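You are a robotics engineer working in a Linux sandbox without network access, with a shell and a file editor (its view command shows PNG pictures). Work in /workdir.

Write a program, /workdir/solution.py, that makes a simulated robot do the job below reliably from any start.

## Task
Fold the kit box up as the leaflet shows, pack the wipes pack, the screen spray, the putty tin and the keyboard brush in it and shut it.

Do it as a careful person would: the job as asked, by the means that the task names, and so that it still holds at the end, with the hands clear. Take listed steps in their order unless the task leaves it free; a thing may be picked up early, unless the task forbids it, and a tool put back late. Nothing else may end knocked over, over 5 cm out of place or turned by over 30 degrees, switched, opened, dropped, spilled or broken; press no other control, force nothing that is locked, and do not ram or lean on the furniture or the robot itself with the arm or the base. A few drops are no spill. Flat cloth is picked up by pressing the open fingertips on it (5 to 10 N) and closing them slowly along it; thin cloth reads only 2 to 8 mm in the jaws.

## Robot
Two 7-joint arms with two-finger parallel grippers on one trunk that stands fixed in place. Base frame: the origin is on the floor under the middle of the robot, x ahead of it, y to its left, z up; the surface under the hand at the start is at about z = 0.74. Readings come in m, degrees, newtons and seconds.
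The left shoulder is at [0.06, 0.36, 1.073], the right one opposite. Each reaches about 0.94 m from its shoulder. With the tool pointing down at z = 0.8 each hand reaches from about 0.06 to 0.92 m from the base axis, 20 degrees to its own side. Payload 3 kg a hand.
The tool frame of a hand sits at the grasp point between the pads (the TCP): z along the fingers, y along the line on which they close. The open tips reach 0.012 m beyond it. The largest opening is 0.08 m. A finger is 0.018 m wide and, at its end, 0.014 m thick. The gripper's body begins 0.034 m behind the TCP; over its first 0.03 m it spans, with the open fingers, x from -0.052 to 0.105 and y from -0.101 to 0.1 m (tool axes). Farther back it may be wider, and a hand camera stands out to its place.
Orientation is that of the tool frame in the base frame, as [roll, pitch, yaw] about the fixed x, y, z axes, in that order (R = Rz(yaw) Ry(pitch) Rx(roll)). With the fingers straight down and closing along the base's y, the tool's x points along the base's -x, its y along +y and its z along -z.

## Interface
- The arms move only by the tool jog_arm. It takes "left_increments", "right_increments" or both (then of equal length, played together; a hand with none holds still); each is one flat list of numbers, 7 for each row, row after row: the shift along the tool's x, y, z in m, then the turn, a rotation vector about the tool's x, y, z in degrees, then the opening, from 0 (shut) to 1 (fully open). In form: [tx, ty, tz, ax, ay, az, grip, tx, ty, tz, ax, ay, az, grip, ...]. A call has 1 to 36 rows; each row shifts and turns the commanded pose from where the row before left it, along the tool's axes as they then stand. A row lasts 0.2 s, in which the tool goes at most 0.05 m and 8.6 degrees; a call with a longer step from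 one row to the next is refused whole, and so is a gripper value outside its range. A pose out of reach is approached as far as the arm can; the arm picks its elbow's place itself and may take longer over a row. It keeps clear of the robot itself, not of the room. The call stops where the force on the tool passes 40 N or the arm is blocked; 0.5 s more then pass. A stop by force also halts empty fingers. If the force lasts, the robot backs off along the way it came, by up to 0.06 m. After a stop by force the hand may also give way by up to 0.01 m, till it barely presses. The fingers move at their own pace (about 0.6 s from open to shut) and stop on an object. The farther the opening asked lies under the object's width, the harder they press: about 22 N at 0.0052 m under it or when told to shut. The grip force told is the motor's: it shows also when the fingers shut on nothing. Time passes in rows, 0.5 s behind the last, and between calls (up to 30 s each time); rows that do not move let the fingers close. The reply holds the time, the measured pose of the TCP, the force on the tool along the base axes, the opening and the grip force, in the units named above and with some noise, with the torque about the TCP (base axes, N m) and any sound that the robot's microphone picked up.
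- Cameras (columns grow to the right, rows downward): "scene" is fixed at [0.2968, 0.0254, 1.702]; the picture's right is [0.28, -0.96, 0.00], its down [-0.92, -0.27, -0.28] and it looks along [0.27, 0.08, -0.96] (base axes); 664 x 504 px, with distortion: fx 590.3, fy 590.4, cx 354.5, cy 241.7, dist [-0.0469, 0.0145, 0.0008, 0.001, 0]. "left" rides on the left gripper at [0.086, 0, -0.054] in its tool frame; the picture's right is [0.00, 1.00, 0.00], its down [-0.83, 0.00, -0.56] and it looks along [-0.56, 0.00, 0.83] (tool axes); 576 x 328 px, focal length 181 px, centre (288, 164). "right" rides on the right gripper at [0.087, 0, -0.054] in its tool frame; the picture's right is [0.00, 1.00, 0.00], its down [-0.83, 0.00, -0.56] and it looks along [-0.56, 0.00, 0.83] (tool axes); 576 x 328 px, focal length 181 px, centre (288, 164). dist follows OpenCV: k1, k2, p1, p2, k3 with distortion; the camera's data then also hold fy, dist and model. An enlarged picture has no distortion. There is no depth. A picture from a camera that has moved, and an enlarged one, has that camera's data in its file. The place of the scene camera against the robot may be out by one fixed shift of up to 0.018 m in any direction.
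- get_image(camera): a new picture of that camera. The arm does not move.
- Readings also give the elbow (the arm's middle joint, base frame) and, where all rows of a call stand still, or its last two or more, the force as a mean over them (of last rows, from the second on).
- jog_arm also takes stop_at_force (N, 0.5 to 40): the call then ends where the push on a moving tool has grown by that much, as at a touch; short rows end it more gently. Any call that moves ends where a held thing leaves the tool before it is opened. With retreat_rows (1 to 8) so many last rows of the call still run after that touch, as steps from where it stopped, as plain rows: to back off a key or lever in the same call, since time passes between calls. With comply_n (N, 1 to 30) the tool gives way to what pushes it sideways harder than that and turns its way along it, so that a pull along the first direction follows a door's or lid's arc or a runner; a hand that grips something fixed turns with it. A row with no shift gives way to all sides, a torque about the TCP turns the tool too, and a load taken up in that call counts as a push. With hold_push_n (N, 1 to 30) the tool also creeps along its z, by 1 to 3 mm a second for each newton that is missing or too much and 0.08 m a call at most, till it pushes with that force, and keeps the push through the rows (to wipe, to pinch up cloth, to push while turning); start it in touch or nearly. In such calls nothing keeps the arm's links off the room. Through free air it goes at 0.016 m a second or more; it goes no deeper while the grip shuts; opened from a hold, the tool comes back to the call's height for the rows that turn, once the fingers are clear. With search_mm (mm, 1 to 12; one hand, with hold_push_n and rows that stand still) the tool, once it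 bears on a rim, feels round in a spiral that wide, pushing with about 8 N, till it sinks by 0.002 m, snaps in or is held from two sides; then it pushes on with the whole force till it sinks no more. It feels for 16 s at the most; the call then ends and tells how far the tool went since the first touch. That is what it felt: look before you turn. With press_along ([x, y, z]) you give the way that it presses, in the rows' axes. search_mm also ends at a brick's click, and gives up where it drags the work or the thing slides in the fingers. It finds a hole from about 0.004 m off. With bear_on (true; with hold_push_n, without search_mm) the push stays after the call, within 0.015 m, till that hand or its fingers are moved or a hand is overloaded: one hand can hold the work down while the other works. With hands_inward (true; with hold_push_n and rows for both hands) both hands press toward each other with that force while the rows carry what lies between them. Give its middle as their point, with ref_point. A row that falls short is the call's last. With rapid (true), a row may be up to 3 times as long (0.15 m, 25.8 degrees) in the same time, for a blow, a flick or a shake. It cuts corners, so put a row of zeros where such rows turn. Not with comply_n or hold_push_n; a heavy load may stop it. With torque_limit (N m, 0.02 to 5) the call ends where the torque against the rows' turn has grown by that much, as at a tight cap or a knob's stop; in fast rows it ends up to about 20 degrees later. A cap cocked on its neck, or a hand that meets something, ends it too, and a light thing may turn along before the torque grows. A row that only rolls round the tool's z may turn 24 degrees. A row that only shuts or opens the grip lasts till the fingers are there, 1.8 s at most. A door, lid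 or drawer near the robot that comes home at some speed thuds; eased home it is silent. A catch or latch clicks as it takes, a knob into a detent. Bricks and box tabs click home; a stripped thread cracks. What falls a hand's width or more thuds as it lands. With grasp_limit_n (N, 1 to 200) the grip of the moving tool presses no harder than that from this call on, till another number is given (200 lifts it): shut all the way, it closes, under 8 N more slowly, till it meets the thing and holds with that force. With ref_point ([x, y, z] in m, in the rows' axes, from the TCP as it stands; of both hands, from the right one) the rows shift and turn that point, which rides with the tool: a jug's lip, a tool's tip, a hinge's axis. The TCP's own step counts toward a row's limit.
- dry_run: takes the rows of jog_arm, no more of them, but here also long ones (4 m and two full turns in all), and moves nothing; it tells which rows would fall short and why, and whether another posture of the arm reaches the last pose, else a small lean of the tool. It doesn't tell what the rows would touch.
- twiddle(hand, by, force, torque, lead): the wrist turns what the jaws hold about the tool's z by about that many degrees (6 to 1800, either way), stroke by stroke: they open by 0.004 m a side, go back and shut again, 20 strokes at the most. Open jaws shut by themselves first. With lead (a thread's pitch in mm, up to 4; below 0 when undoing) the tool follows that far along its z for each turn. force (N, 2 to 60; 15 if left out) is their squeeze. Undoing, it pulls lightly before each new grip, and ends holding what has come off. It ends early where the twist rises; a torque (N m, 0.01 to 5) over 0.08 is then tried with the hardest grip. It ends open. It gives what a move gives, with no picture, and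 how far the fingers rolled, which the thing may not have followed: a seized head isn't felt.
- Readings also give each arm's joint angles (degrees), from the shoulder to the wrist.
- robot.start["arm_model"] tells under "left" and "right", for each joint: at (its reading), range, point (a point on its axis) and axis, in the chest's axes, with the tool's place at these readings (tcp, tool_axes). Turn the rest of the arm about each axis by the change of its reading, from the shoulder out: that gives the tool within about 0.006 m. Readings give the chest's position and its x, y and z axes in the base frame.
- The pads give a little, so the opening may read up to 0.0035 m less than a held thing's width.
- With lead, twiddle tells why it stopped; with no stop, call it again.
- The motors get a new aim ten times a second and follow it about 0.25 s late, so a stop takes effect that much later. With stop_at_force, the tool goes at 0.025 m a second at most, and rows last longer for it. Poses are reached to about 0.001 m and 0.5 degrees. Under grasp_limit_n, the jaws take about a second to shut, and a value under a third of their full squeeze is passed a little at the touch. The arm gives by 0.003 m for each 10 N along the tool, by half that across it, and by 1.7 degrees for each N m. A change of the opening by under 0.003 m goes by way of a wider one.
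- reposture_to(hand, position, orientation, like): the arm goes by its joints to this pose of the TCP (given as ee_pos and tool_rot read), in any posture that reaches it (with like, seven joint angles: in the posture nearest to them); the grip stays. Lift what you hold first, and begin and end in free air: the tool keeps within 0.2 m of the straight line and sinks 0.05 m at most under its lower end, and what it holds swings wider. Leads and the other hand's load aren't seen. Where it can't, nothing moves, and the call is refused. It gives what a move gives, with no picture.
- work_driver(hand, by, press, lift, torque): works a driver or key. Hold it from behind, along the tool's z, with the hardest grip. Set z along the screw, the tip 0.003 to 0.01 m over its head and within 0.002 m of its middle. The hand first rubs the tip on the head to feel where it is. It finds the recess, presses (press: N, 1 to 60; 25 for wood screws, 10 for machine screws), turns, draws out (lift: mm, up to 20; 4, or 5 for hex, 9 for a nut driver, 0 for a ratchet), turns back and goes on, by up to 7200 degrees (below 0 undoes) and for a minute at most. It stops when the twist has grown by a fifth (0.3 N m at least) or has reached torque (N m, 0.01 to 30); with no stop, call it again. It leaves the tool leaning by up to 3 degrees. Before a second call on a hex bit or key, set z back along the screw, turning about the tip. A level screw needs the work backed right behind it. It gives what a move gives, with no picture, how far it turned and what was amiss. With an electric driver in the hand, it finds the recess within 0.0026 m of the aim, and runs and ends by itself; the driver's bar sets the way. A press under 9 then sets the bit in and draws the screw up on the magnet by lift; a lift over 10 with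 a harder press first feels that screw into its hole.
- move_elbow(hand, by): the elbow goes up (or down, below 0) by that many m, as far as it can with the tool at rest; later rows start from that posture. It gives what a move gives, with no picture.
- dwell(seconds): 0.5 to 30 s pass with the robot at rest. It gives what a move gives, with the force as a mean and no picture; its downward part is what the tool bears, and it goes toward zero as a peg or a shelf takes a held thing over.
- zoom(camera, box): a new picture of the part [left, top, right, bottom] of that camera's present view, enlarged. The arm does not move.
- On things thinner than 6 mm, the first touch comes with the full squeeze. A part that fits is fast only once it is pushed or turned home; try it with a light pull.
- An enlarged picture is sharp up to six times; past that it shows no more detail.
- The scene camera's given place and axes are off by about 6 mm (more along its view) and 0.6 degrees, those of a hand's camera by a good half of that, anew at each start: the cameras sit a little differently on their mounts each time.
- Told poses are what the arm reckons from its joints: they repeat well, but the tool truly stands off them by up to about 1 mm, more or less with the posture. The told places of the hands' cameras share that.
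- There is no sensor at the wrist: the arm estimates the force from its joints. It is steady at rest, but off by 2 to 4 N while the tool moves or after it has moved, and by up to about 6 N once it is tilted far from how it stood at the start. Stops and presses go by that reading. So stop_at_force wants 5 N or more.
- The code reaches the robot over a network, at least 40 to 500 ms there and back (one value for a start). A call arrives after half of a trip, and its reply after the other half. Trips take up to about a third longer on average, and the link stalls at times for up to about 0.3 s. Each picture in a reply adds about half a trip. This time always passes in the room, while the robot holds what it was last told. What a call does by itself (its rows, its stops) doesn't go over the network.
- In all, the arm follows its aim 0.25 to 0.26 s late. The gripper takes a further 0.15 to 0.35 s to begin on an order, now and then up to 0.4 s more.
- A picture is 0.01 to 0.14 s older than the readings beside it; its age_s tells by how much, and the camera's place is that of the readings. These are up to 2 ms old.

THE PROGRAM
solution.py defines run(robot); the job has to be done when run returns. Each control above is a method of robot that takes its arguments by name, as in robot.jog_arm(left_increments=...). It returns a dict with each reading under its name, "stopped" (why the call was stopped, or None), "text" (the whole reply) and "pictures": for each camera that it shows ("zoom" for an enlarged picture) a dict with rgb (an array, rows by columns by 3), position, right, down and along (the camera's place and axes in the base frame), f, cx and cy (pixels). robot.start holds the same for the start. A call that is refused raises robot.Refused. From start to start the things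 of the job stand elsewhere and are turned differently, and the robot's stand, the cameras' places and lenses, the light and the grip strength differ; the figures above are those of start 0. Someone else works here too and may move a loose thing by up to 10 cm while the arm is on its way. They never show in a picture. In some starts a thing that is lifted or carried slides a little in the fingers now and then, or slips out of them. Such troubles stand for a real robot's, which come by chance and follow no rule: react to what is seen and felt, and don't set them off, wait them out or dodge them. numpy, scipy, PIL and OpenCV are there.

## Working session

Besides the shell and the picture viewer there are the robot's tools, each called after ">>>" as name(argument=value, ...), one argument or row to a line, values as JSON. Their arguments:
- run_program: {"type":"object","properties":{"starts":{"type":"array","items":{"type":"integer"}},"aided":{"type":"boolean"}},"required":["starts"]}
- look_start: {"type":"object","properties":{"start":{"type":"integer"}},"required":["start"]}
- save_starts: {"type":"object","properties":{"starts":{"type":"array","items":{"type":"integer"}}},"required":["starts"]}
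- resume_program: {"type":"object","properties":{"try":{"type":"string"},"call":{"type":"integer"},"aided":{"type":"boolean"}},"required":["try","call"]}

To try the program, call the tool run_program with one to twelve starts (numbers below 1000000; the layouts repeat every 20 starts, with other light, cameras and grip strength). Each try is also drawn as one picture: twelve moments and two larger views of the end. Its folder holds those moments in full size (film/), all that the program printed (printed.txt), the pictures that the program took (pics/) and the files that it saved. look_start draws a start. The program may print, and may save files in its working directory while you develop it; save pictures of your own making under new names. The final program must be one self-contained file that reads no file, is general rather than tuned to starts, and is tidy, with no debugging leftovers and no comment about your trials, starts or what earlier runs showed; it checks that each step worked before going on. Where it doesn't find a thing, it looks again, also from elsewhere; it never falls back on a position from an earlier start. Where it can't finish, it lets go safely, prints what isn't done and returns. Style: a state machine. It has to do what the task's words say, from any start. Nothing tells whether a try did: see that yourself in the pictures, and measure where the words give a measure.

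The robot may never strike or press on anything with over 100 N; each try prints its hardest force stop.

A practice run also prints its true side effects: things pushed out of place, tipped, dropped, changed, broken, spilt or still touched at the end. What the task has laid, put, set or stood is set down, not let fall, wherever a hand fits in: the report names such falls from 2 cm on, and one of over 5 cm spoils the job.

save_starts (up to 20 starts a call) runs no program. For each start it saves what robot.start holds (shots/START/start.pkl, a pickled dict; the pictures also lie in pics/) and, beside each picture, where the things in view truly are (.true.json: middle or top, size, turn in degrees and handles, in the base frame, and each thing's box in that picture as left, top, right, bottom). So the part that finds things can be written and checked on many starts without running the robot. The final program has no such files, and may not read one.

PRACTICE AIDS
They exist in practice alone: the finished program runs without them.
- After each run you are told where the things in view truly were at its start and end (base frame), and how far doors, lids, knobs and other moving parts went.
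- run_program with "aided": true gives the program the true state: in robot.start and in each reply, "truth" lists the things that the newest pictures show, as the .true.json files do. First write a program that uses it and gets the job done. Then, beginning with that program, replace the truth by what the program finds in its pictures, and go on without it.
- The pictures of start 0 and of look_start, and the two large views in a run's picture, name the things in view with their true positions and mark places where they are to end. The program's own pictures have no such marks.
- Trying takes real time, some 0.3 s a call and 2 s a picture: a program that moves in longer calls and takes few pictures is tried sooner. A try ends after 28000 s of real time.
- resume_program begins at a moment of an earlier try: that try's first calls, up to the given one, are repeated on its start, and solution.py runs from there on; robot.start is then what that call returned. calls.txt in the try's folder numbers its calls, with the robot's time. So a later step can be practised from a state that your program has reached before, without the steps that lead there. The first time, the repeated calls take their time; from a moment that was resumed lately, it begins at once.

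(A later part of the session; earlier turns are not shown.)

```bash
cd /workdir && sed -n 1,330p src/e_job.py
```

```text
# --------------------------------------------------------------------------------------- job

ALONG = upright(180)
TOWARD_FRONT, TOWARD_LID = upright(-90), upright(90)
TOE, HEEL = vec(-FINGER_WIDTH / 2, 0, 12), vec(FINGER_WIDTH / 2, 0, 12)
WALLS = [f'{side} wall' for side in SIDES.values()]
EARS = [name for name in PANELS if name.endswith('ear')]
LOCKED = WALLS + ['far front ear', 'near front ear', 'front', 'rim', 'inner']
WINGS = ['far wing', 'near wing']
LID_FLAPS = WINGS + ['flap']
CREASED = {'far wing': 75, 'near wing': 30, 'flap': 80}
RIM_Y, RIM_Z = -81.0, 52.0
WRIST = vec(0, 0, -207)
OVER_WALLS = 68.0
BETWEEN_WINGS = (-74.0, 70.5)
ARM_REACH = 770.0
TRAY = [(0, -90), (80, -60), (-80, -60)]
FOR_FOLDING = Needs(
    None, [(-95, 0), (42, 165), (0, -170)], [(146, -68, 68), (126, -140, 137), (80, -215, 331), (112, 160, 280)],
    [((-145, -24), 335, 900), ((-110, -115), 350, 900), ((0, -200), 355, 900), ((-42, -215), 335, 900)],
    [((-145, 24), 335, 900), ((42, 116), 340, 900)])
FOR_CREASING = Needs(
    0, TRAY + [(-112, 175), (-112, 265), (45, 330), (-45, 330)], [(118, -114, 350), (145, 170, 300)],
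    [((0, 270), 0, 730), ((0, -81), 395, 900)],
    [((-86, 220), 350, 900), ((-68, 260), 365, 900), ((0, 330), 350, 900), ((176, 220), 0, 700)])
FOR_PICKING = Needs(
    12, TRAY + [(-80, 84)], [(115, -120, 100), (200, 60, 370)],
    [((0, -81), 380, 900), ((40, 35), 0, 720)], [((0, 210), 370, 900), ((40, -30), 0, 720)])
FOR_SHUTTING = Needs(
    -7, TRAY + [(-80, 84)], [], [((0, -200), 400, 900)], [((-100, 330), 420, 900), ((-50, 60), 0, 640)])

# After a trouble in a state: the folds that are measured again, and the state that goes on if it is another.
FRONT_FOLDS, LID_FOLDS = ['front', 'rim', 'inner'], ['back', 'lid', 'near wing']
PACKING = ('choose_thing', 'inspect_thing', 'pick_thing', 'clear_way', 'lay_flat', 'pack_thing', 'check_packing')
UNSURE = {'start_side_walls': WALLS, 'fold_side_walls': WALLS, 'start_front_wall': ['front'],
          'roll_front_wall': FRONT_FOLDS, 'lock_front_wall': FRONT_FOLDS, 'start_lid_flaps': LID_FLAPS,
          'crease_lid_flaps': LID_FLAPS, 'raise_back_wall': ['back'], **dict.fromkeys(PACKING, ['back']),
          **dict.fromkeys(('tuck_wing', 'reach_lid', 'shut_lid', 'check_lid'), LID_FOLDS)}
GO_BACK = {'start_side_walls': 'place_blank', 'fold_side_walls': 'place_blank', 'lock_front_wall': 'roll_front_wall',
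           'start_lid_flaps': 'make_room', 'crease_lid_flaps': 'make_room', **dict.fromkeys(PACKING, 'check_packing')}
LID_SPRUNG = {'back': 48, 'lid': 25, 'near wing': 45}
Load = namedtuple('Load', 'hand home opening lift', defaults=(10,))


def lean(direction, angle):
    """Tilts an upright tool so that its wrist goes in a level direction."""
    return rot(np.cross(Z, direction), angle)


LEANING_OUT = lean(-Y, 33) @ TOWARD_FRONT


def inner_toe(s):
    """The fingertips' edge that faces the box when an ALONG hand stands on its side s."""
    return vec(s * FINGER_WIDTH / 2, 0, 12)


def edge_of(crease, length, fold):
    """Where (outward, height) the outer corner of a panel's free edge is at this fold."""
    c, s = cs(fold)
    return crease + length * c + CARD / 2 * s, CARD / 2 + length * s - CARD / 2 * c


def outside(first_length, first, total, reach, offset=CARD / 2):
    """(outward, height) of a point off the outer face of a panel that hangs on a first, folded one."""
    (c, s), (C, S) = cs(first), cs(total)
    return first_length * c + reach * C + offset * S, CARD / 2 + first_length * s + reach * S - offset * C


class Job:
    """The state machine: each state does one step, checks it and names the next state."""

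    def __init__(self, robot):
        self.robot = robot
        self.arms = Arms(robot)
        self.cameras = {'scene': Camera(10, 0.6), 'left': Camera(2.5, 0.3), 'right': Camera(2.5, 0.3)}
        self.box = self.table = None
        self.farthest = math.inf
        self.front_hand = self.lid_hand = None
        self.spots, self.facing = {}, dict.fromkeys(THINGS, 0 * X)
        self.packed, self.cleared, self.chosen = [], [], []
        self.holding = False
        self.load = self.held = self.troubled = None

    def run(self):
        state, failures = 'survey', Counter()
        while state != 'done':
            try:
                state = getattr(self, state)()
            except Trouble as trouble:
                print(f"{state.replace('_', ' ')}: {trouble}")
                self.let_go()
                if state != 'take_stock':
                    self.troubled = state
                failures[self.troubled, len(self.packed)] += 1
                if max(failures.values()) > 4:
                    print(f"not done: {self.troubled.replace('_', ' ')} and the steps after it")
                    return
                state = 'survey' if state == 'survey' else 'take_stock'

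    # ------------------------------------------------------------------------------ helpers

    def at(self, point, R, opening=None, using=TIP):
        """The pose that puts a point of the tool on a point of the box frame."""
        box = self.box
        return Pose(box.world(point - R @ using), box.axes @ R @ np.diag([1.0, box.hand, 1.0]), opening)

    def by(self, hand, x, y, z, opening=None):
        return self.arms.shifted(hand, self.box.axes @ vec(x, y, z), opening)

    def raised(self, hand, height, opening=None):
        """The hand's pose with its tips straight above, at this height at least."""
        return self.arms.shifted(hand, max(0.0, TABLE + height + 12 - self.arms.aim[hand].p[2]) * Z, opening)

    def expect(self, **folds):
        self.box = self.box.changed({name.replace('_', ' '): angle for name, angle in folds.items()})

    def view(self, camera):
        picture = self.arms.call('get_image', camera=camera)['pictures'][camera]
        view = View(picture, self.cameras[camera], self.arms.parts())
        if self.table:
            view.leave_out_wood(self.table)
        return view

    def look(self, scans=None, views=None):
        """Measures where the box is and the folds named in scans, each among its angles."""
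        views, scans = views or [self.view(hand) for hand in HANDS], scans or {}
        spreads = {'x': 10, 'y': 10, 'yaw': 3}
        kept = ['flap'] + (LOCKED if self.box.folds['inner'] == 90 else ['rim', 'inner'])
        spreads.update({name: 4 for name, angle in self.box.folds.items() if angle and name not in kept})
        spreads.update(dict.fromkeys(scans, 6))

        def refine(box):
            box = box.changed({name: box.folds[name] for name in scans})
            if scans:
                place = fit_box(views, box, spreads, (12, 5)).box
                box = box.changed({name: place.value(name) for name in spreads if name not in scans})
                for name, angles in scans.items():
                    box = box.changed({name: scan_fold(views, box, name, angles)})
            return fit_box(views, box, spreads, (5, 2.5) if scans else (12, 5, 2.5))

        fit = refine(self.box)
        if fit.share < 0.7:
            fit = max(fit, refine(climb(views, self.box)), key=lambda f: f.count)
        if fit.share < 0.45 or fit.count < 40:
            raise Trouble('the box is not where it was')
        moved = max(np.linalg.norm(fit.box.world(p) - self.box.world(p)) for p in (-90 * Y, 250 * Y))
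        self.box = fit.box
        return moved

    def approach(self, paths, scans=None):
        """Brings the hands to the ends of paths(), again if the box is then seen elsewhere."""
        self.arms.spread()
        self.arms.move(paths())
        self.arms.spread()
        for _ in range(3):
            if self.look(scans) < 12:
                return
            self.arms.move({hand: path[-1:] for hand, path in paths().items()})
        raise Trouble('the box keeps moving')

    def hold(self, hand, point, R, force, opening=None, using=TIP, direction=-Z):
        """Sets the fingertips on a point of the card and keeps it pressed down."""
        self.arms.move({hand: [self.at(point + 14 * Z, R, opening, using), self.at(point + 2 * Z, R, None, using)]},
                       step=25, rest=1)
        if not self.arms.press(hand, force, direction=self.box.axes @ direction):
            raise Trouble('the holding hand found no card under it')
        if self.arms.pose(hand).p[2] < self.at(point, R, None, using).p[2] - 6:
            raise Trouble('the holding hand slid off the card')

    def ease_off(self, hand):
        """Slowly lifts a hand that bears on the card, and goes on if it is jolted as the tips come free."""
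        path = [self.by(hand, 0, 0, 20)]
        try:
            self.arms.move({hand: path}, step=5)
        except Trouble:
            self.arms.move({hand: path}, step=5)

    def skim(self, hand, pose):
        """Slides the toe of pose(height, gap) up to an edge, as low as it goes freely; tells that height."""
        arms = self.arms
        for clearance in (0.9, 1.5, 2.1):
            arms.move({hand: [pose(14, 7), pose(2.5, 7)]}, step=25, rest=1)
            height = clearance + arms.aim[hand].p[2] - arms.pose(hand).p[2]
            try:
                arms.move({hand: [pose(height, 7)]}, step=0.6)
                arms.move({hand: [pose(height, -3)]}, step=2.5, rest=1)
                return height
            except Trouble:
                arms.take_aim(hand)
        raise Trouble('the fingertips drag on the table')

    def let_go(self):
        """Puts back what a hand has taken up and lifts both hands clear of everything."""
        arms, load = self.arms, self.load
        self.holding, self.load, arms.carrying = False, None, False
        for hand in sorted(HANDS, key=lambda hand: bool(load) and hand == load.hand):
            try:
                if load and hand == load.hand and arms.opening(hand) > 4:
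                    self.put_back(load)
                elif arms.opening(hand) > max(4, arms.aim[hand].opening + 2):
                    arms.grip(hand, min(arms.opening(hand) + 16, FULL_OPENING))
                arms.move({hand: [self.raised(hand, 190)]}, step=15)
            except Trouble as trouble:
                print(f'letting go: {trouble}')

    def put_back(self, load):
        """Sets a load down where it was taken up, or on what is in the way, and opens the hand."""
        arms, (hand, home, opening, lift) = self.arms, load
        over = [home._replace(p=home.p + height * Z) for height in (lift, min(lift, 30))]
        with contextlib.suppress(Trouble):
            arms.move({hand: [self.raised(hand, over[0].p[2] - TABLE - TIP[2]), *over]}, step=20)
        arms.lower(hand, home, 10)
        arms.grip(hand, opening)

    def parked(self, hand, x=430, y=470, z=240):
        """A pose beside the table, out of the other hand's way and of the scene camera's view."""
        return Pose(vec(x, y * self.arms.chains[hand].side, TABLE + z), ALONG, FULL_OPENING)

    def over_lid(self, box=None):
        """A height at which the fingertips pass over the whole box."""
        return max(180.0, max(corners[:, 2].max() for corners in (box or self.box).solids()) - TABLE + 25)

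    def watching(self, heading=90, x=0, apart=140, height=None):
        """Poses from which both hand cameras, turned outward to this heading, see the whole box."""
        poses = {hand: self.at((x, 70 + s * apart, height or self.over_lid()), upright(s * heading), FULL_OPENING)
                 for hand, s in ((self.front_hand, -1), (self.lid_hand, 1))}
        return {hand: [self.arms.chains[hand].off_the_trunk(pose)] for hand, pose in poses.items()}

    def overlook(self, height=None):
        """Takes both hands up, over a raised lid, and to where they see the whole box."""
        height = height or self.over_lid()
        paths = self.watching(height=height)
        self.arms.move({hand: [self.raised(hand, height), *paths[hand]] for hand in HANDS})
        self.arms.spread()

    def side_hands(self):
        """The hand for each side wall, chosen so that the arms do not cross."""
        hands = (self.lid_hand, self.front_hand)
        return dict(zip((1, -1), hands if self.box.yaw * self.box.hand > 3 else hands[::-1]))

    def stagger(self, hand):
        return 1 if hand == self.lid_hand else -1

    def best_place(self, needs):
        return choose_place(self.box, needs, self.table,
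                            [bulk(name, spot) for name, spot in self.spots.items() if name not in self.packed],
                            self.farthest, [self.arms.chains[h].shoulder for h in (self.front_hand, self.lid_hand)])

    def in_tray(self, point):
        return (abs(self.box.local(point)[:2]) < (SIDE_X, BACK_Y)).all()

    def on_table(self, point):
        return point[0] > self.table.near and self.table.right < point[1] < self.table.left

    def sight(self, view, name):
        return sight(view, name, self.in_tray, CARD) or sight(view, name, self.on_table)

    def note_things(self, views, names=THINGS, glimpses=None):
        """Notes where the views show these things lying flat and tells their names; glimpses gets the other sights."""
        seen = []
        for name in names:
            sightings = [s for s in (self.sight(view, name) for view in views) if s]
            if good := [s for s in sightings if s.miss < 3]:
                self.facing[name] = 0.7 * self.facing[name] + sum(s.facing for s in good)
                self.spots[name] = blend(name, good, self.facing[name])
                seen.append(name)
            elif glimpses and name in glimpses:
                glimpses[name] += sightings
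        return seen

    def find_things(self, names):
        """Looks for these things, from other places too; one that never shows flat is put where it showed best."""
        arms, missing = self.arms, {name: [] for name in names}
        for station in (None, (470, 240), (180, 220), (330, 200)):
            if missing and station:
                y, z = station
                arms.move({hand: [self.raised(hand, self.over_lid()), self.parked(hand, self.box.x + 20, y, z)]
                           for hand in HANDS})
            if missing:
                for name in self.note_things([self.view(camera) for camera in self.cameras], THINGS, missing):
                    missing.pop(name, None)
        for name, glimpses in missing.items():
            if not glimpses:
                raise Trouble(f'the {name} is not in view')
            self.spots[name] = min(glimpses, key=lambda s: s.miss).spot._replace(flat=False)

    @staticmethod
    def find_blank(view):
        fit = fit_box([view], search_box(view, None), {'x': 20, 'y': 20, 'yaw': 4})
        return fit.box if fit.count >= 60 else None

    def find_blank_by_hand(self):
        for hand in HANDS:
            self.arms.move({hand: [self.parked(hand, 440, 120, 300)]})
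            view = self.view(hand)
            self.arms.move({hand: [self.parked(hand)]})
            if box := self.find_blank(view):
                return box
        raise Trouble('the blank is not in view')

    # ---------------------------------------------------------------- states and their moves

    def survey(self):
        """Finds the blank and, from several views with each hand, the errors of the cameras' mounts."""
        arms = self.arms
        for hand in HANDS:
            arms.swing(hand, self.parked(hand))
        scene = self.view('scene')
        self.box = self.find_blank(scene) or self.find_blank_by_hand()
        self.lid_hand, self.front_hand = HANDS[::self.box.hand]
        views = []
        for station in ((90,), (0, 45, 140, 190), (90, 0, 205, 100), (180, -45)):
            arms.move(self.watching(*station))
            views += [self.view(hand) for hand in HANDS]
        spreads = {'x': 30, 'y': 30, 'yaw': 5}
        box = fit_box(views, climb(views, self.box), spreads, (20, 12)).box
        fit = fit_box(views, box, spreads, (12, 6, 3, 2.5), [self.cameras[hand] for hand in HANDS])
        if fit.share < 0.65:
            raise Trouble('the views of the blank do not agree')
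        self.box = fit.box
        fit_box([scene], self.box, {}, (25, 12, 6, 3), [self.cameras['scene']])
        self.table = find_table([scene] + views, self.box)
        self.note_things([scene] + views)
        return 'place_blank'

    def take_stock(self):
        """After a trouble, finds the box again and measures the folds that may have changed."""
```

```bash
cd /workdir && grep -n "def " src/e_job.py | sed -n 25,200p | awk -F'def ' '{printf "%s%s; ", $1, $2}' | tr -s ' ' | cut -c1-3000; echo; sed -n '/def over_lid/,/def turn_to_shut/p' src/e_job.py
```

```text
244: stagger(self, hand):; 247: best_place(self, needs):; 252: in_tray(self, point):; 255: on_table(self, point):; 258: sight(self, view, name):; 261: note_things(self, views, names=THINGS, glimpses=None):; 274: find_things(self, names):; 291: find_blank(view):; 295: find_blank_by_hand(self):; 306: survey(self):; 329: take_stock(self):; 333: find():; 351: place_blank(self):; 368: push_blank(self, hand, edge, heading, distance):; 372: toes(z, gap):; 383: start_side_walls(self):; 392: lever_side_wall(self, s):; 403: beside(z, gap=6.0):; 419: lifted(angle, slack=0.0):; 431: abreast(self, poses):; 439: fold_side_walls(self):; 449: toe(s, x, z, tilt=0.0):; 452: pushing(s, fold, squeeze):; 462: both(steps):; 493: sweep_ear(self, hand, s, end, top):; 501: behind(fold, gap=0.0, z=None, opening=30):; 518: hold_base(self, goal, scans=None):; 524: apart():; 533: fold_front_ears(self):; 546: start_front_wall(self):; 550: toe(angle, squeeze, z=0.0):; 571: astride(self, y, z, opening, tilt=0.0):; 575: roll_front_wall(self):; 579: toe(y, z, tilt=0.0):; 583: at_edge(front, total):; 587: on_face(front, total, tilt):; 604: lock_front_wall(self):; 624: seat_rim(self):; 629: move_box(self, needs):; 637: carried(hand, share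, height):; 649: make_room(self):; 660: hold_front_wall(self, goal, force, scans=None):; 669: fold_back_ears(self):; 684: pinch_front_wall(self, goal, x=0):; 697: carry_tray(self, path, **options):; 703: release(self):; 710: tipped(self, pose, pivot, axis, angle, share=1.0):; 715: start_lid_flaps(self):; 720: lever(name, pin, R, opening, heel, outward, tip):; 731: pitched(angle):; 736: lever_wing(s, tilt, share):; 740: waiting():; 760: crease_lid_flaps(self):; 770: crease(name, top, reach, tilt, lowest, finger):; 771: behind(fold, squeeze):; 791: at_wing(s):; 795: at_flap(out, z):; 810: raise_back_wall(self):; 829: plan_grasp(self, name):; 836: relief(self, name):; 840: reach(self, hand, point):; 843: choose_thing(self):; 851: inspect_thing(self):; 869: pick_thing(self):; 909: free_place(self, hand, name):; 914: cost(p):; 922: lay_flat(self):; 938: clear_way(self):; 946: draw_nearer(self, hand, name):; 962: fly(self, hand, goal):; 973: entry(self, name):; 982: in_box(self, name):; 986: way_to_slot(self, hand, name, grip):; 998: crowding(path):; 1005: pack_thing(self):; 1020: over(x, height):; 1033: in_place(self, name):; 1039: check_packing(self):; 1052: turn_to_shut(self):; 1058: behind_lid(self, back, fold, reach, x, tilt, depth=28.0):; 1065: on_lid(self, fold):; 1068: tuck_wing(self):; 1094: reach_lid(self):; 1101: tucking(self, y, z):; 1104: shut_lid(self):; 1120: check_lid(self):; 1129:run(robot):; 

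    def over_lid(self, box=None):
        """A height at which the fingertips pass over the whole box."""
        return max(180.0, max(corners[:, 2].max() for corners in (box or self.box).solids()) - TABLE + 25)

    def watching(self, heading=90, x=0, apart=140, height=None):
        """Poses from which both hand cameras, turned outward to this heading, see the whole box."""
        poses = {hand: self.at((x, 70 + s * apart, height or self.over_lid()), upright(s * heading), FULL_OPENING)
                 for hand, s in ((self.front_hand, -1), (self.lid_hand, 1))}
        return {hand: [self.arms.chains[hand].off_the_trunk(pose)] for hand, pose in poses.items()}

    def overlook(self, height=None):
        """Takes both hands up, over a raised lid, and to where they see the whole box."""
        height = height or self.over_lid()
        paths = self.watching(height=height)
        self.arms.move({hand: [self.raised(hand, height), *paths[hand]] for hand in HANDS})
        self.arms.spread()

    def side_hands(self):
        """The hand for each side wall, chosen so that the arms do not cross."""
        hands = (self.lid_hand, self.front_hand)
        return dict(zip((1, -1), hands if self.box.yaw * self.box.hand > 3 else hands[::-1]))

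    def stagger(self, hand):
        return 1 if hand == self.lid_hand else -1

    def best_place(self, needs):
        return choose_place(self.box, needs, self.table,
                            [bulk(name, spot) for name, spot in self.spots.items() if name not in self.packed],
                            self.farthest, [self.arms.chains[h].shoulder for h in (self.front_hand, self.lid_hand)])

    def in_tray(self, point):
        return (abs(self.box.local(point)[:2]) < (SIDE_X, BACK_Y)).all()

    def on_table(self, point):
        return point[0] > self.table.near and self.table.right < point[1] < self.table.left

    def sight(self, view, name):
        return sight(view, name, self.in_tray, CARD) or sight(view, name, self.on_table)

    def note_things(self, views, names=THINGS, glimpses=None):
        """Notes where the views show these things lying flat and tells their names; glimpses gets the other sights."""
        seen = []
        for name in names:
            sightings = [s for s in (self.sight(view, name) for view in views) if s]
            if good := [s for s in sightings if s.miss < 3]:
                self.facing[name] = 0.7 * self.facing[name] + sum(s.facing for s in good)
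                self.spots[name] = blend(name, good, self.facing[name])
                seen.append(name)
            elif glimpses and name in glimpses:
                glimpses[name] += sightings
        return seen

    def find_things(self, names):
        """Looks for these things, from other places too; one that never shows flat is put where it showed best."""
        arms, missing = self.arms, {name: [] for name in names}
        for station in (None, (470, 240), (180, 220), (330, 200)):
            if missing and station:
                y, z = station
                arms.move({hand: [self.raised(hand, self.over_lid()), self.parked(hand, self.box.x + 20, y, z)]
                           for hand in HANDS})
            if missing:
                for name in self.note_things([self.view(camera) for camera in self.cameras], THINGS, missing):
                    missing.pop(name, None)
        for name, glimpses in missing.items():
            if not glimpses:
                raise Trouble(f'the {name} is not in view')
            self.spots[name] = min(glimpses, key=lambda s: s.miss).spot._replace(flat=False)

    @staticmethod
    def find_blank(view):
        fit = fit_box([view], search_box(view, None), {'x': 20, 'y': 20, 'yaw': 4})
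        return fit.box if fit.count >= 60 else None

    def find_blank_by_hand(self):
        for hand in HANDS:
            self.arms.move({hand: [self.parked(hand, 440, 120, 300)]})
            view = self.view(hand)
            self.arms.move({hand: [self.parked(hand)]})
            if box := self.find_blank(view):
                return box
        raise Trouble('the blank is not in view')

    # ---------------------------------------------------------------- states and their moves

    def survey(self):
        """Finds the blank and, from several views with each hand, the errors of the cameras' mounts."""
        arms = self.arms
        for hand in HANDS:
            arms.swing(hand, self.parked(hand))
        scene = self.view('scene')
        self.box = self.find_blank(scene) or self.find_blank_by_hand()
        self.lid_hand, self.front_hand = HANDS[::self.box.hand]
        views = []
        for station in ((90,), (0, 45, 140, 190), (90, 0, 205, 100), (180, -45)):
            arms.move(self.watching(*station))
            views += [self.view(hand) for hand in HANDS]
        spreads = {'x': 30, 'y': 30, 'yaw': 5}
        box = fit_box(views, climb(views, self.box), spreads, (20, 12)).box
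        fit = fit_box(views, box, spreads, (12, 6, 3, 2.5), [self.cameras[hand] for hand in HANDS])
        if fit.share < 0.65:
            raise Trouble('the views of the blank do not agree')
        self.box = fit.box
        fit_box([scene], self.box, {}, (25, 12, 6, 3), [self.cameras['scene']])
        self.table = find_table([scene] + views, self.box)
        self.note_things([scene] + views)
        return 'place_blank'

    def take_stock(self):
        """After a trouble, finds the box again and measures the folds that may have changed."""
        unsure = UNSURE.get(self.troubled, [])

        def find():
            self.overlook(self.over_lid(self.box.changed(LID_SPRUNG)) if unsure == LID_FOLDS else None)
            views = [self.view(hand) for hand in HANDS]
            guesses = [self.box, self.box.changed(LID_SPRUNG)] if unsure == LID_FOLDS else [self.box]
            self.box = max((climb(views, guess, unsure) for guess in guesses), key=lambda box: cover(views, box))
            self.look(dict.fromkeys(unsure, range(0, 101, 4)), views)

        try:
            find()
        except Trouble:
            self.arms.move({hand: [self.parked(hand)] for hand in HANDS})
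            scene = self.view('scene')
            self.box = climb([scene], search_box(scene, self.box.folds, self.box.hand), unsure)
            find()
        if unsure == LID_FOLDS:
            return 'reach_lid' if self.box.folds['back'] > 70 else 'check_packing'
        return GO_BACK.get(self.troubled, self.troubled)

    def place_blank(self):
        """Pushes the blank by its edges, until both hands have room to work on it."""
        if self.troubled:
            self.note_things([self.view(camera) for camera in self.cameras])
        for _ in range(4):
            goal = self.best_place(FOR_FOLDING)
            if goal is None:
                break
            x, y, _ = self.box.local(goal.origin)
            if y > 15:
                self.push_blank(self.front_hand, vec(0, -190, 0), -90, y)
            elif y < -15:
                self.push_blank(self.lid_hand, vec(0, FLAP_Y + FLAP_LEN, 0), 90, -y)
            else:
                self.push_blank(self.side_hands()[-1], vec(-SIDE_X - SIDE_LEN, 40, 0), 180, x)
        return 'start_side_walls'

    def push_blank(self, hand, edge, heading, distance):
        """Pushes with both fingertips on an edge of the blank that faces this heading."""
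        arms, outward = self.arms, vec(*cs(heading), 0)

        def toes(z, gap):
            return self.at(edge + gap * outward + z * Z, upright(heading), FULL_OPENING, TOE)

        self.approach(lambda: {**self.watching(apart=240), hand: [toes(50, 7)]})
        floor = self.skim(hand, toes)
        arms.move({hand: [toes(floor, -distance)]}, step=6, rest=1)
        arms.move({hand: [toes(floor + 3, 6 - distance), toes(70, 6 - distance)]}, step=15)
        self.box = self.box.changed(dict(zip('xy', self.box.world(-distance * outward))))
        arms.move(self.watching())
        self.look()

    def start_side_walls(self):
        """Breaks the two side creases, so that both walls stand off the table."""
        for _ in range(4):
            flat = [s for s, side in SIDES.items() if self.box.folds[f'{side} wall'] < 7]
            if not flat:
                return 'fold_side_walls'
            self.lever_side_wall(flat[0])
        raise Trouble('a side wall still lies flat')

    def lever_side_wall(self, s):
        """One hand pins the wall on side s while the other lifts the blank by the opposite edge."""
        arms, pinning, lifting = self.arms, self.side_hands()[s], self.side_hands()[-s]
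        pin, pin_R = vec(s * 98, 24 * self.stagger(pinning), CARD), lean(s * X, 20 if s > 0 else 8) @ ALONG
        y = 24 * self.stagger(lifting)
        edge, height = edge_of(SIDE_X, SIDE_LEN, self.box.folds[f'{SIDES[-s]} wall'])
        self.approach(lambda: self.abreast({
            pinning: self.at(pin + 55 * Z, pin_R, FULL_OPENING, inner_toe(-s)),
            lifting: self.at((-s * 98, y, max(55, height + 25)), ALONG, 60, inner_toe(-s))}))
        contact = inner_toe(-s) - (min(height, 25) if height > 6 else 0) * Z

        def beside(z, gap=6.0):
            return self.at((-s * (edge + gap), y, z), ALONG, None, inner_toe(-s))

        arms.move({lifting: [beside(height + 18)]})
        if height <= 6:
            floor = self.skim(lifting, beside)
        else:
            floor = max(2.5, height - 25)
            arms.move({lifting: [beside(floor)]}, step=15)
            arms.move({lifting: [beside(floor, -3)]}, step=3)
        self.hold(pinning, pin, pin_R, 24, using=inner_toe(-s), direction=pin_R[:, 2])
        if not arms.press(lifting, 10, 14, self.box.axes @ (s * X), give=0.45):
            raise Trouble('the lifting hand found no edge')
        crease = vec(s * SIDE_X, y, floor)
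        spoke = self.box.local(arms.aim[lifting].p) + ALONG @ contact - crease

        def lifted(angle, slack=0.0):
            point = crease + rot(s * Y, angle) @ (spoke + slack * unit(spoke))
            return self.at(point, lean(X, angle / 5 if s < 0 else 0) @ ALONG, None, contact)

        arms.move({lifting: [lifted(a) for a in (1.5, *range(4, 49, 3))]}, step=12, rest=3)
        arms.move({lifting: [lifted(a) for a in (40, 34, 28, 22, 17)] + [lifted(13, 5), lifted(8, 9)]}, step=12)
        arms.move({pinning: [self.by(pinning, s, 0, 7), self.by(pinning, s * 3, 0, 19)]}, step=3)
        arms.move({pinning: [self.raised(pinning, 60)],
                   lifting: [self.raised(lifting, 60), self.at((-s * 98, y, 60), ALONG, None, inner_toe(-s))]})
        self.box = self.box.changed({f'{SIDES[s]} wall': 14.0})
        self.look({wall: range(0, 60, 3) for wall in WALLS if self.box.folds[wall]})

    def abreast(self, poses):
        """Paths to these poses on which the hands first part along x and then pass each other."""
        paths = {}
        for hand, pose in poses.items():
            now, goal = self.box.local(self.arms.aim[hand].p), self.box.local(pose.p)
            paths[hand] = [pose._replace(p=self.box.world((max(goal[0], min(now[0], -100)), now[1], goal[2]))), pose]
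        return paths

    def fold_side_walls(self):
        """Squeezes both side walls well past upright, so that they spring back to nearly upright.

        The box slides toward the wall that gives first; the hands follow it and then bring it back.
        If it stays out among the things, it is pushed back by its far wall.
        """
        arms, hands = self.arms, self.side_hands()
        start = {s: min(self.box.folds[f'{side} wall'], 70) for s, side in SIDES.items()}
        edges = {s: edge_of(SIDE_X, SIDE_LEN, start[s]) for s in SIDES}

        def toe(s, x, z, tilt=0.0):
            return self.at((s * x, 22 * self.stagger(hands[s]), z), lean(s * X, tilt) @ ALONG, 70, inner_toe(s))

        def pushing(s, fold, squeeze):
            if fold > 80:
                c, sine = cs(fold)
                z = min(32.0, 1.5 + 44 * sine - 1.5 * c)
                tilt = min(fold - 80, 55) * (0.55 if s > 0 else 0.38)
                x = SIDE_X + (1.5 + (z - 1.5) * c) / sine
                return toe(s, x - squeeze * sine, z + squeeze * c, tilt)
            x, z = edge_of(SIDE_X, SIDE_LEN, fold)
            return toe(s, x - squeeze, float(np.clip(z - min(13, edges[s][1] - 3), 3, 32)))

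        def both(steps):
< truncated lines 244-565 >
...e(25, top, 15), top) if a >= start - 2]
            arms.move({lid: [behind(a, 5 if a < 80 else 3.5) for a in folding]}, step=8,
                      rest=15 if name == 'flap' else 4)
            easing = [behind(a, -5) for a in np.linspace(top - 20, rest - 30, 4)]
            arms.move({lid: [*easing, finger(reach - 5, 62)]}, step=15)
            self.box = self.box.changed({name: rest})

        def at_wing(s):
            R = lean(s * X, 5) @ lean(Y, 22) @ TOWARD_LID
            return lambda out, z: self.at((s * (WING_X + out), 255, z), R, FULL_OPENING, vec(0, s * 40, 12))

        def at_flap(out, z):
            return self.at((0, FLAP_Y + out, z), lean(Y, 15) @ TOWARD_LID, 40, TOE)

        for s, side in SIDES.items():
            if self.box.folds[f'{side} wing'] < CREASED[f'{side} wing']:
                crease(f'{side} wing', 170 if s > 0 else 100, 38.2, 5, 5, at_wing(s))
        if self.box.folds['flap'] < CREASED['flap']:
            crease('flap', 170, FLAP_LEN, 15, 5.5, at_flap)
        self.ease_off(front)
        arms.move({front: [self.raised(front, 100)], lid: [self.raised(lid, 110)]}, step=20)
        self.look(dict.fromkeys(LID_FLAPS, range(0, 110, 4)))
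        if any(self.box.folds[name] < least for name, least in CREASED.items()):
            raise Trouble('a wing or the flap did not stay up')
        return 'raise_back_wall'

    def raise_back_wall(self):
        """Tips the tray onto its back, which creases the back wall and leaves the lid off the table."""
        front, lid, arms = self.front_hand, self.lid_hand, self.arms
        home = self.pinch_front_wall(lambda: self.at((0, 260, 130), TOWARD_LID))
        arms.move({lid: [self.parked(lid)._replace(p=self.box.world((60, 560, 260)))]})
        poses = [self.tipped(home, (0, BACK_Y, 1.5), -X, a) for a in range(0, 91, 10)]
        poses = [pose for pose in poses if np.linalg.norm(pose.p + pose.R @ WRIST - arms.chains[front].shoulder) < 745]
        self.carry_tray(poses[1:], rest=15)
        self.carry_tray(poses[-2:0:-1])
        arms.lower(front, home, 12)
        self.release()
        self.seat_rim()
        self.expect(back=35)
        arms.move(self.watching())
        self.look({'back': range(0, 60, 3)})
        if self.box.folds['back'] < 17:
            raise Trouble('the back wall did not stay up')
        return 'choose_thing'

    def plan_grasp(self, name):
        """The best grasp of a thing where it was last seen, with a hand that reaches it if either does."""
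        spot = self.spots[name]
        reach = {hand: self.reach(hand, spot.p) for hand in HANDS}
        hands = sorted((hand for hand in HANDS if reach[hand] < max(720, min(reach.values()) + 1)), key=reach.get)
        return choose_grasp(name, spot, hands, self.relief(name))

    def relief(self, name):
        """The box and all things but this one."""
        return Relief(self.box.solids() + [bulk(other, spot) for other, spot in self.spots.items() if other != name])

    def reach(self, hand, point):
        return np.linalg.norm((point - self.arms.chains[hand].shoulder)[:2])

    def choose_thing(self):
        """Finds the next thing; one that is hemmed in even after the box was drawn away waits for its neighbours."""
        name = min((name for name in THINGS if name not in self.packed),
                   key=lambda name: name in self.cleared and self.plan_grasp(name).tight)
        self.find_things([name])
        self.chosen.append(name)
        return 'pick_thing' if self.spots[name].flat and self.chosen.count(name) == 1 else 'inspect_thing'

    def inspect_thing(self):
        """Looks down on a doubtful thing from three sides, to tell whether it lies flat, stands or leans."""
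        name, views = self.chosen[-1], []
        place = body_of(name, self.spots[name]).mean(0)
        hand = min(HANDS, key=lambda hand: self.reach(hand, place))
        chain = self.arms.chains[hand]
        over = place + max(0, 1 - 700 / self.reach(hand, place)) * (chain.shoulder - place)
        over[2] = TABLE + self.over_lid() + TIP[2]
        for turn in (45, -35, -115):
            self.fly(hand, chain.off_the_trunk(Pose(over, upright(180 + chain.side * turn), FULL_OPENING)))
            views.append(self.view(hand))
        spot = make_out(name, views, place)
        if spot is None:
            raise Trouble(f'the {name} is not where it was seen')
        if body_of(name, spot)[:, 2].max() > TABLE + THINGS[name].size[2] + 10 or not self.note_things(views, [name]):
            self.spots[name] = spot
        return 'pick_thing'

    def pick_thing(self):
        """Takes up the chosen thing, looking at it from close by until it is seen to lie still."""
        arms, name = self.arms, self.chosen[-1]
        for _ in range(6):
            spot, (hand, pose, shift, width, tight) = self.spots[name], self.plan_grasp(name)
            if self.reach(hand, spot.p) > ARM_REACH:
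                self.draw_nearer(hand, name)
                continue
            if tight and self.cleared.count(name) < 2 and not self.in_tray(pose.p):
                self.cleared.append(name)
                return 'clear_way'
            hover = pose._replace(p=pose.p + 55 * Z)
            if np.linalg.norm(arms.aim[hand].p - hover.p) < 6 and abs(to_rotvec(arms.aim[hand].R.T @ pose.R)[2]) < 20:
                break
            self.fly(hand, hover)
            loose = [other for other, there in self.spots.items() if there.flat and not self.in_tray(there.p)]
            if name in loose and name not in self.note_things([self.view(hand)], loose):
                if self.chosen.count(name) == 1:
                    return 'choose_thing'
        else:
            raise Trouble(f'the {name} does not lie still')
        arms.settle(hand)
        free = 20 if self.chosen.count(name) == 1 and not self.in_tray(spot.p) else 50
        arms.move({hand: [hover, pose._replace(p=pose.p + free * Z)]}, step=20)
        if arms.lower(hand, pose) > 4:
            raise Trouble(f'a finger landed on something beside the {name}')
        self.load = Load(hand, Pose(pose.p + shift, pose.R, 0), width + 6)
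        arms.move({hand: [arms.shifted(hand, shift, width + 7)]}, step=6, rest=1)
        arms.grip(hand, 0)
        arms.carrying, self.facing[name] = True, 0 * X
        arms.move({hand: [self.raised(hand, pose.p[2] - TABLE + 6)]}, step=10, rest=1)
        if arms.opening(hand) < 12:
            raise Trouble(f'the {name} is not in the fingers')
        if not spot.flat or abs(arms.opening(hand) - width + 2) > 6:
            return 'lay_flat'
        lying = pose.R.T @ spot.R
        squared = rot(Z, -wrap(math.degrees(math.atan2(lying[1, 0], lying[0, 0])), 180)) @ lying
        self.held = Spot(pose.R.T @ (spot.p - pose.p - shift) * (1, 0, 1), squared)
        return 'pack_thing'

    def free_place(self, hand, name):
        """The pose, low over the table and short of the leaflet, that has the most room round the hand."""
        relief, R = self.relief(name), self.arms.aim[hand].R
        rings = [radius * np.c_[COMPASS, 0 * COMPASS[:, 0]] - (GRIP_HEIGHT + 12) * Z for radius in (0, 25, 45, 65)]

        def cost(p):
            return (sum(relief.crowding(p + points) for points in [*rings, underside(FULL_OPENING)[1] @ R.T])
                    + 30 * sum(not self.on_table(point) for point in p + rings[-1])
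                    + 3 * max(0, p[0] - self.farthest - 70) + 3 * max(0, abs(self.reach(hand, p) - 560) - 160))

        grid = [(x, y, GRIP_HEIGHT + 12) for x in range(-40, 221, 20) for y in range(-220, 141, 20)]
        return Pose(min(self.box.world(grid), key=cost), R)

    def lay_flat(self):
        """Sets a thing that stood or leant down on a free place, and pushes it over if it is held by its faces."""
        arms, name, (hand, home, *_) = self.arms, self.chosen[-1], self.load
        (_, width, thickness), place = THINGS[name].size, self.free_place(hand, name)
        self.load = Load(hand, home, min(arms.opening(hand) + 12, FULL_OPENING), self.over_lid())
        arms.move({hand: [self.raised(hand, self.over_lid())]}, step=20)
        self.fly(hand, place._replace(p=vec(*place.p[:2], home.p[2] + 30)))
        rise = place.p[2] + arms.lower(hand, place) - home.p[2]
        upended = arms.opening(hand) < thickness + 3
        arms.grip(hand, self.load.opening)
        self.load, arms.carrying = None, False
        if upended:
            top = self.raised(hand, max(width, body_of(name, self.spots[name])[:, 2].max() + rise - TABLE) - 8)
            arms.move({hand: [top, top._replace(p=top.p + 38 * place.R[:, 1])]}, step=5, stop_at_force=10)
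        raise Trouble(f'the {name} did not lie flat and was set aside')

    def clear_way(self):
        """Draws the box away from a thing that lies too close to it to be grasped."""
        self.overlook()
        self.move_box(FOR_PICKING)
        self.arms.move({self.front_hand: [self.at((0, RIM_Y, 100), ALONG)]})
        self.seat_rim()
        return 'check_packing'

    def draw_nearer(self, hand, name):
        """Sets the leaning fingertips on a thing that lies too far to be grasped and slides it closer."""
        arms, spot = self.arms, self.spots[name]
        top = vec(*body_of(name, spot).mean(0)[:2], body_of(name, spot)[:, 2].max())
        way = (arms.chains[hand].shoulder - top) * (1, 1, 0)
        excess = np.linalg.norm(way) - ARM_REACH
        R = lean(unit(way), min(25.0, 3 + excess / 3.5)) @ ALONG
        self.fly(hand, Pose(top - R @ TIP + 25 * Z, R, 0))
        arms.move({hand: [arms.shifted(hand, -20 * Z)]}, step=10, rest=1)
        if arms.press(hand, 6):
            with contextlib.suppress(Trouble):
                arms.move({hand: [arms.shifted(hand, (excess + 30) * unit(way))]}, step=5, stop_at_force=15)
        arms.move({hand: [self.raised(hand, 90)]}, step=20)
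        arms.move({hand: [Pose(arms.aim[hand].p + 90 * unit(way), ALONG, FULL_OPENING)]})
        self.find_things([name])

    def fly(self, hand, goal):
        """Takes a hand to a goal, over the lid unless it is near already; the other hand makes way."""
        arms, other = self.arms, HANDS[hand == 'left']
        if np.linalg.norm(arms.aim[other].p - self.parked(other).p) > 5:
            arms.move({other: [self.raised(other, self.over_lid()), self.parked(other)]})
        if np.linalg.norm(arms.aim[hand].p - goal.p) > 35 or abs(to_rotvec(arms.aim[hand].R.T @ goal.R)[2]) > 30:
            high = self.raised(hand, self.over_lid())
            arms.move({hand: [high, goal._replace(p=vec(*goal.p[:2], TABLE + self.over_lid() + TIP[2]))]})
            arms.spread(hand)
        arms.move({hand: [goal]}, step=30)

    def entry(self, name):
        """The x at which a thing goes down into the tray: midway between a wall and its neighbour, if it has one."""
        x, y = THINGS[name].slot
        for other in self.packed:
            if THINGS[other].slot[1] * y > 0:
                side = np.sign(x)
                return side * (SIDE_X - CARD / 2 + (side * self.in_box(other)[:, 0]).max()) / 2
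        return x

    def in_box(self, name):
        """The corners of a thing, where it was last seen, in the box frame."""
        return self.box.local(bulk(name, self.spots[name]))

    def way_to_slot(self, hand, name, grip):
        """The path to over a thing's slot that keeps clearest of the lid: straight, round it or over it."""
        lifted, hover = self.raised(hand, OVER_WALLS), self.at((*THINGS[name].slot, OVER_WALLS), ALONG)
        x, y, _ = self.box.local(lifted.p)
        paths = [[lifted, hover]]
        for out in (150, 175, 200):
            paths.append([lifted, lifted._replace(p=lifted.p + max(0, out - x) * self.box.axes @ X),
                          self.at((out, min(y, 60), OVER_WALLS), ALONG), hover])
        paths.append([self.raised(hand, self.over_lid()), self.at((*THINGS[name].slot, self.over_lid()), ALONG), hover])
        relief, points = Relief(self.box.solids()), np.concatenate([*underside(50), bulk(name, grip)])
        farthest = max(ARM_REACH - 15, self.reach(hand, lifted.p))

        def crowding(path):
            poses = self.arms.plan_rows({hand: path}, 10, 8)[hand]
            return sum(max(0, relief.crowding(pose.p + points @ pose.R.T) - 4)
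                       + 5 * max(0, self.reach(hand, pose.p) - farthest) for pose in poses)

        return min(paths, key=crowding)

    def pack_thing(self):
        """Carries the thing round the lid, sees how it sits in the fingers and sets it down in its slot."""
        arms, hand, name, grip = self.arms, self.load.hand, self.chosen[-1], self.held
        kind, self.load = THINGS[name], self.load._replace(lift=self.over_lid())
        arms.move({hand: self.way_to_slot(hand, name, grip)}, step=25, rest=1)
        arms.settle(hand)
        tool, view = arms.pose(hand), self.view(hand)
        guess = Spot(tool.p + tool.R @ grip.p, tool.R @ grip.R)
        hull, _ = patch(view, kind, OVER_WALLS, lambda point: np.linalg.norm(point - tool.p) < 60)
        if hull is None or abs(arms.opening(hand) - kind.size[1] + 2) > 6:
            raise Trouble(f'the {name} has left the fingers')
        spot = fit_thing(kind, [(view, hull)], guess, vec(6, 0, 1, 0, 0, 0), UP_AND_DOWN).spot
        corners = self.box.local(bulk(name, spot))
        resting = tool.p - self.box.axes @ (*corners.mean(0)[:2], corners[:, 2].min() - CARD)

        def over(x, height):
            return Pose(resting + self.box.axes @ (x, kind.slot[1], height), self.at(Z, ALONG).R)

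        arms.move({hand: [over(self.entry(name), corners[:, 2].min())]})
        if arms.lower(hand, over(self.entry(name), 5), 8) > 4:
            raise Trouble(f'the {name} met something on its way down')
        arms.move({hand: [over(kind.slot[0], 5)]}, step=3)
        arms.lower(hand, over(kind.slot[0], -1), 8)
        self.release()
        self.packed.append(name)
        self.facing[name] = 3 * spot.R[:, 0]
        return 'check_packing'

    def in_place(self, name):
        corners, (near, far) = self.in_box(name), BETWEEN_WINGS
        off = abs(corners.mean(0)[:2] - THINGS[name].slot)
        between = near < corners[:, 0].min() and corners[:, 0].max() < far
        return self.spots[name].flat and between and (off < (10, 20)).all()

    def check_packing(self):
        """Looks into the tray; what does not lie flat in it, clear of the wings and the flap, is packed again."""
        self.overlook()
        views = [self.view(hand) for hand in HANDS]
        self.look(views=views)
        seen = {*self.note_things(views)}
        self.find_things(set(self.packed) - seen)
        placed = [name for name in THINGS if name in seen.union(self.packed) and self.in_place(name)]
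        astray, self.packed = set(self.packed) - set(placed), placed
        if astray:
            raise Trouble(f"not in its place: {', '.join(astray)}")
        return 'choose_thing' if len(self.packed) < len(THINGS) else 'turn_to_shut'

    def turn_to_shut(self):
```

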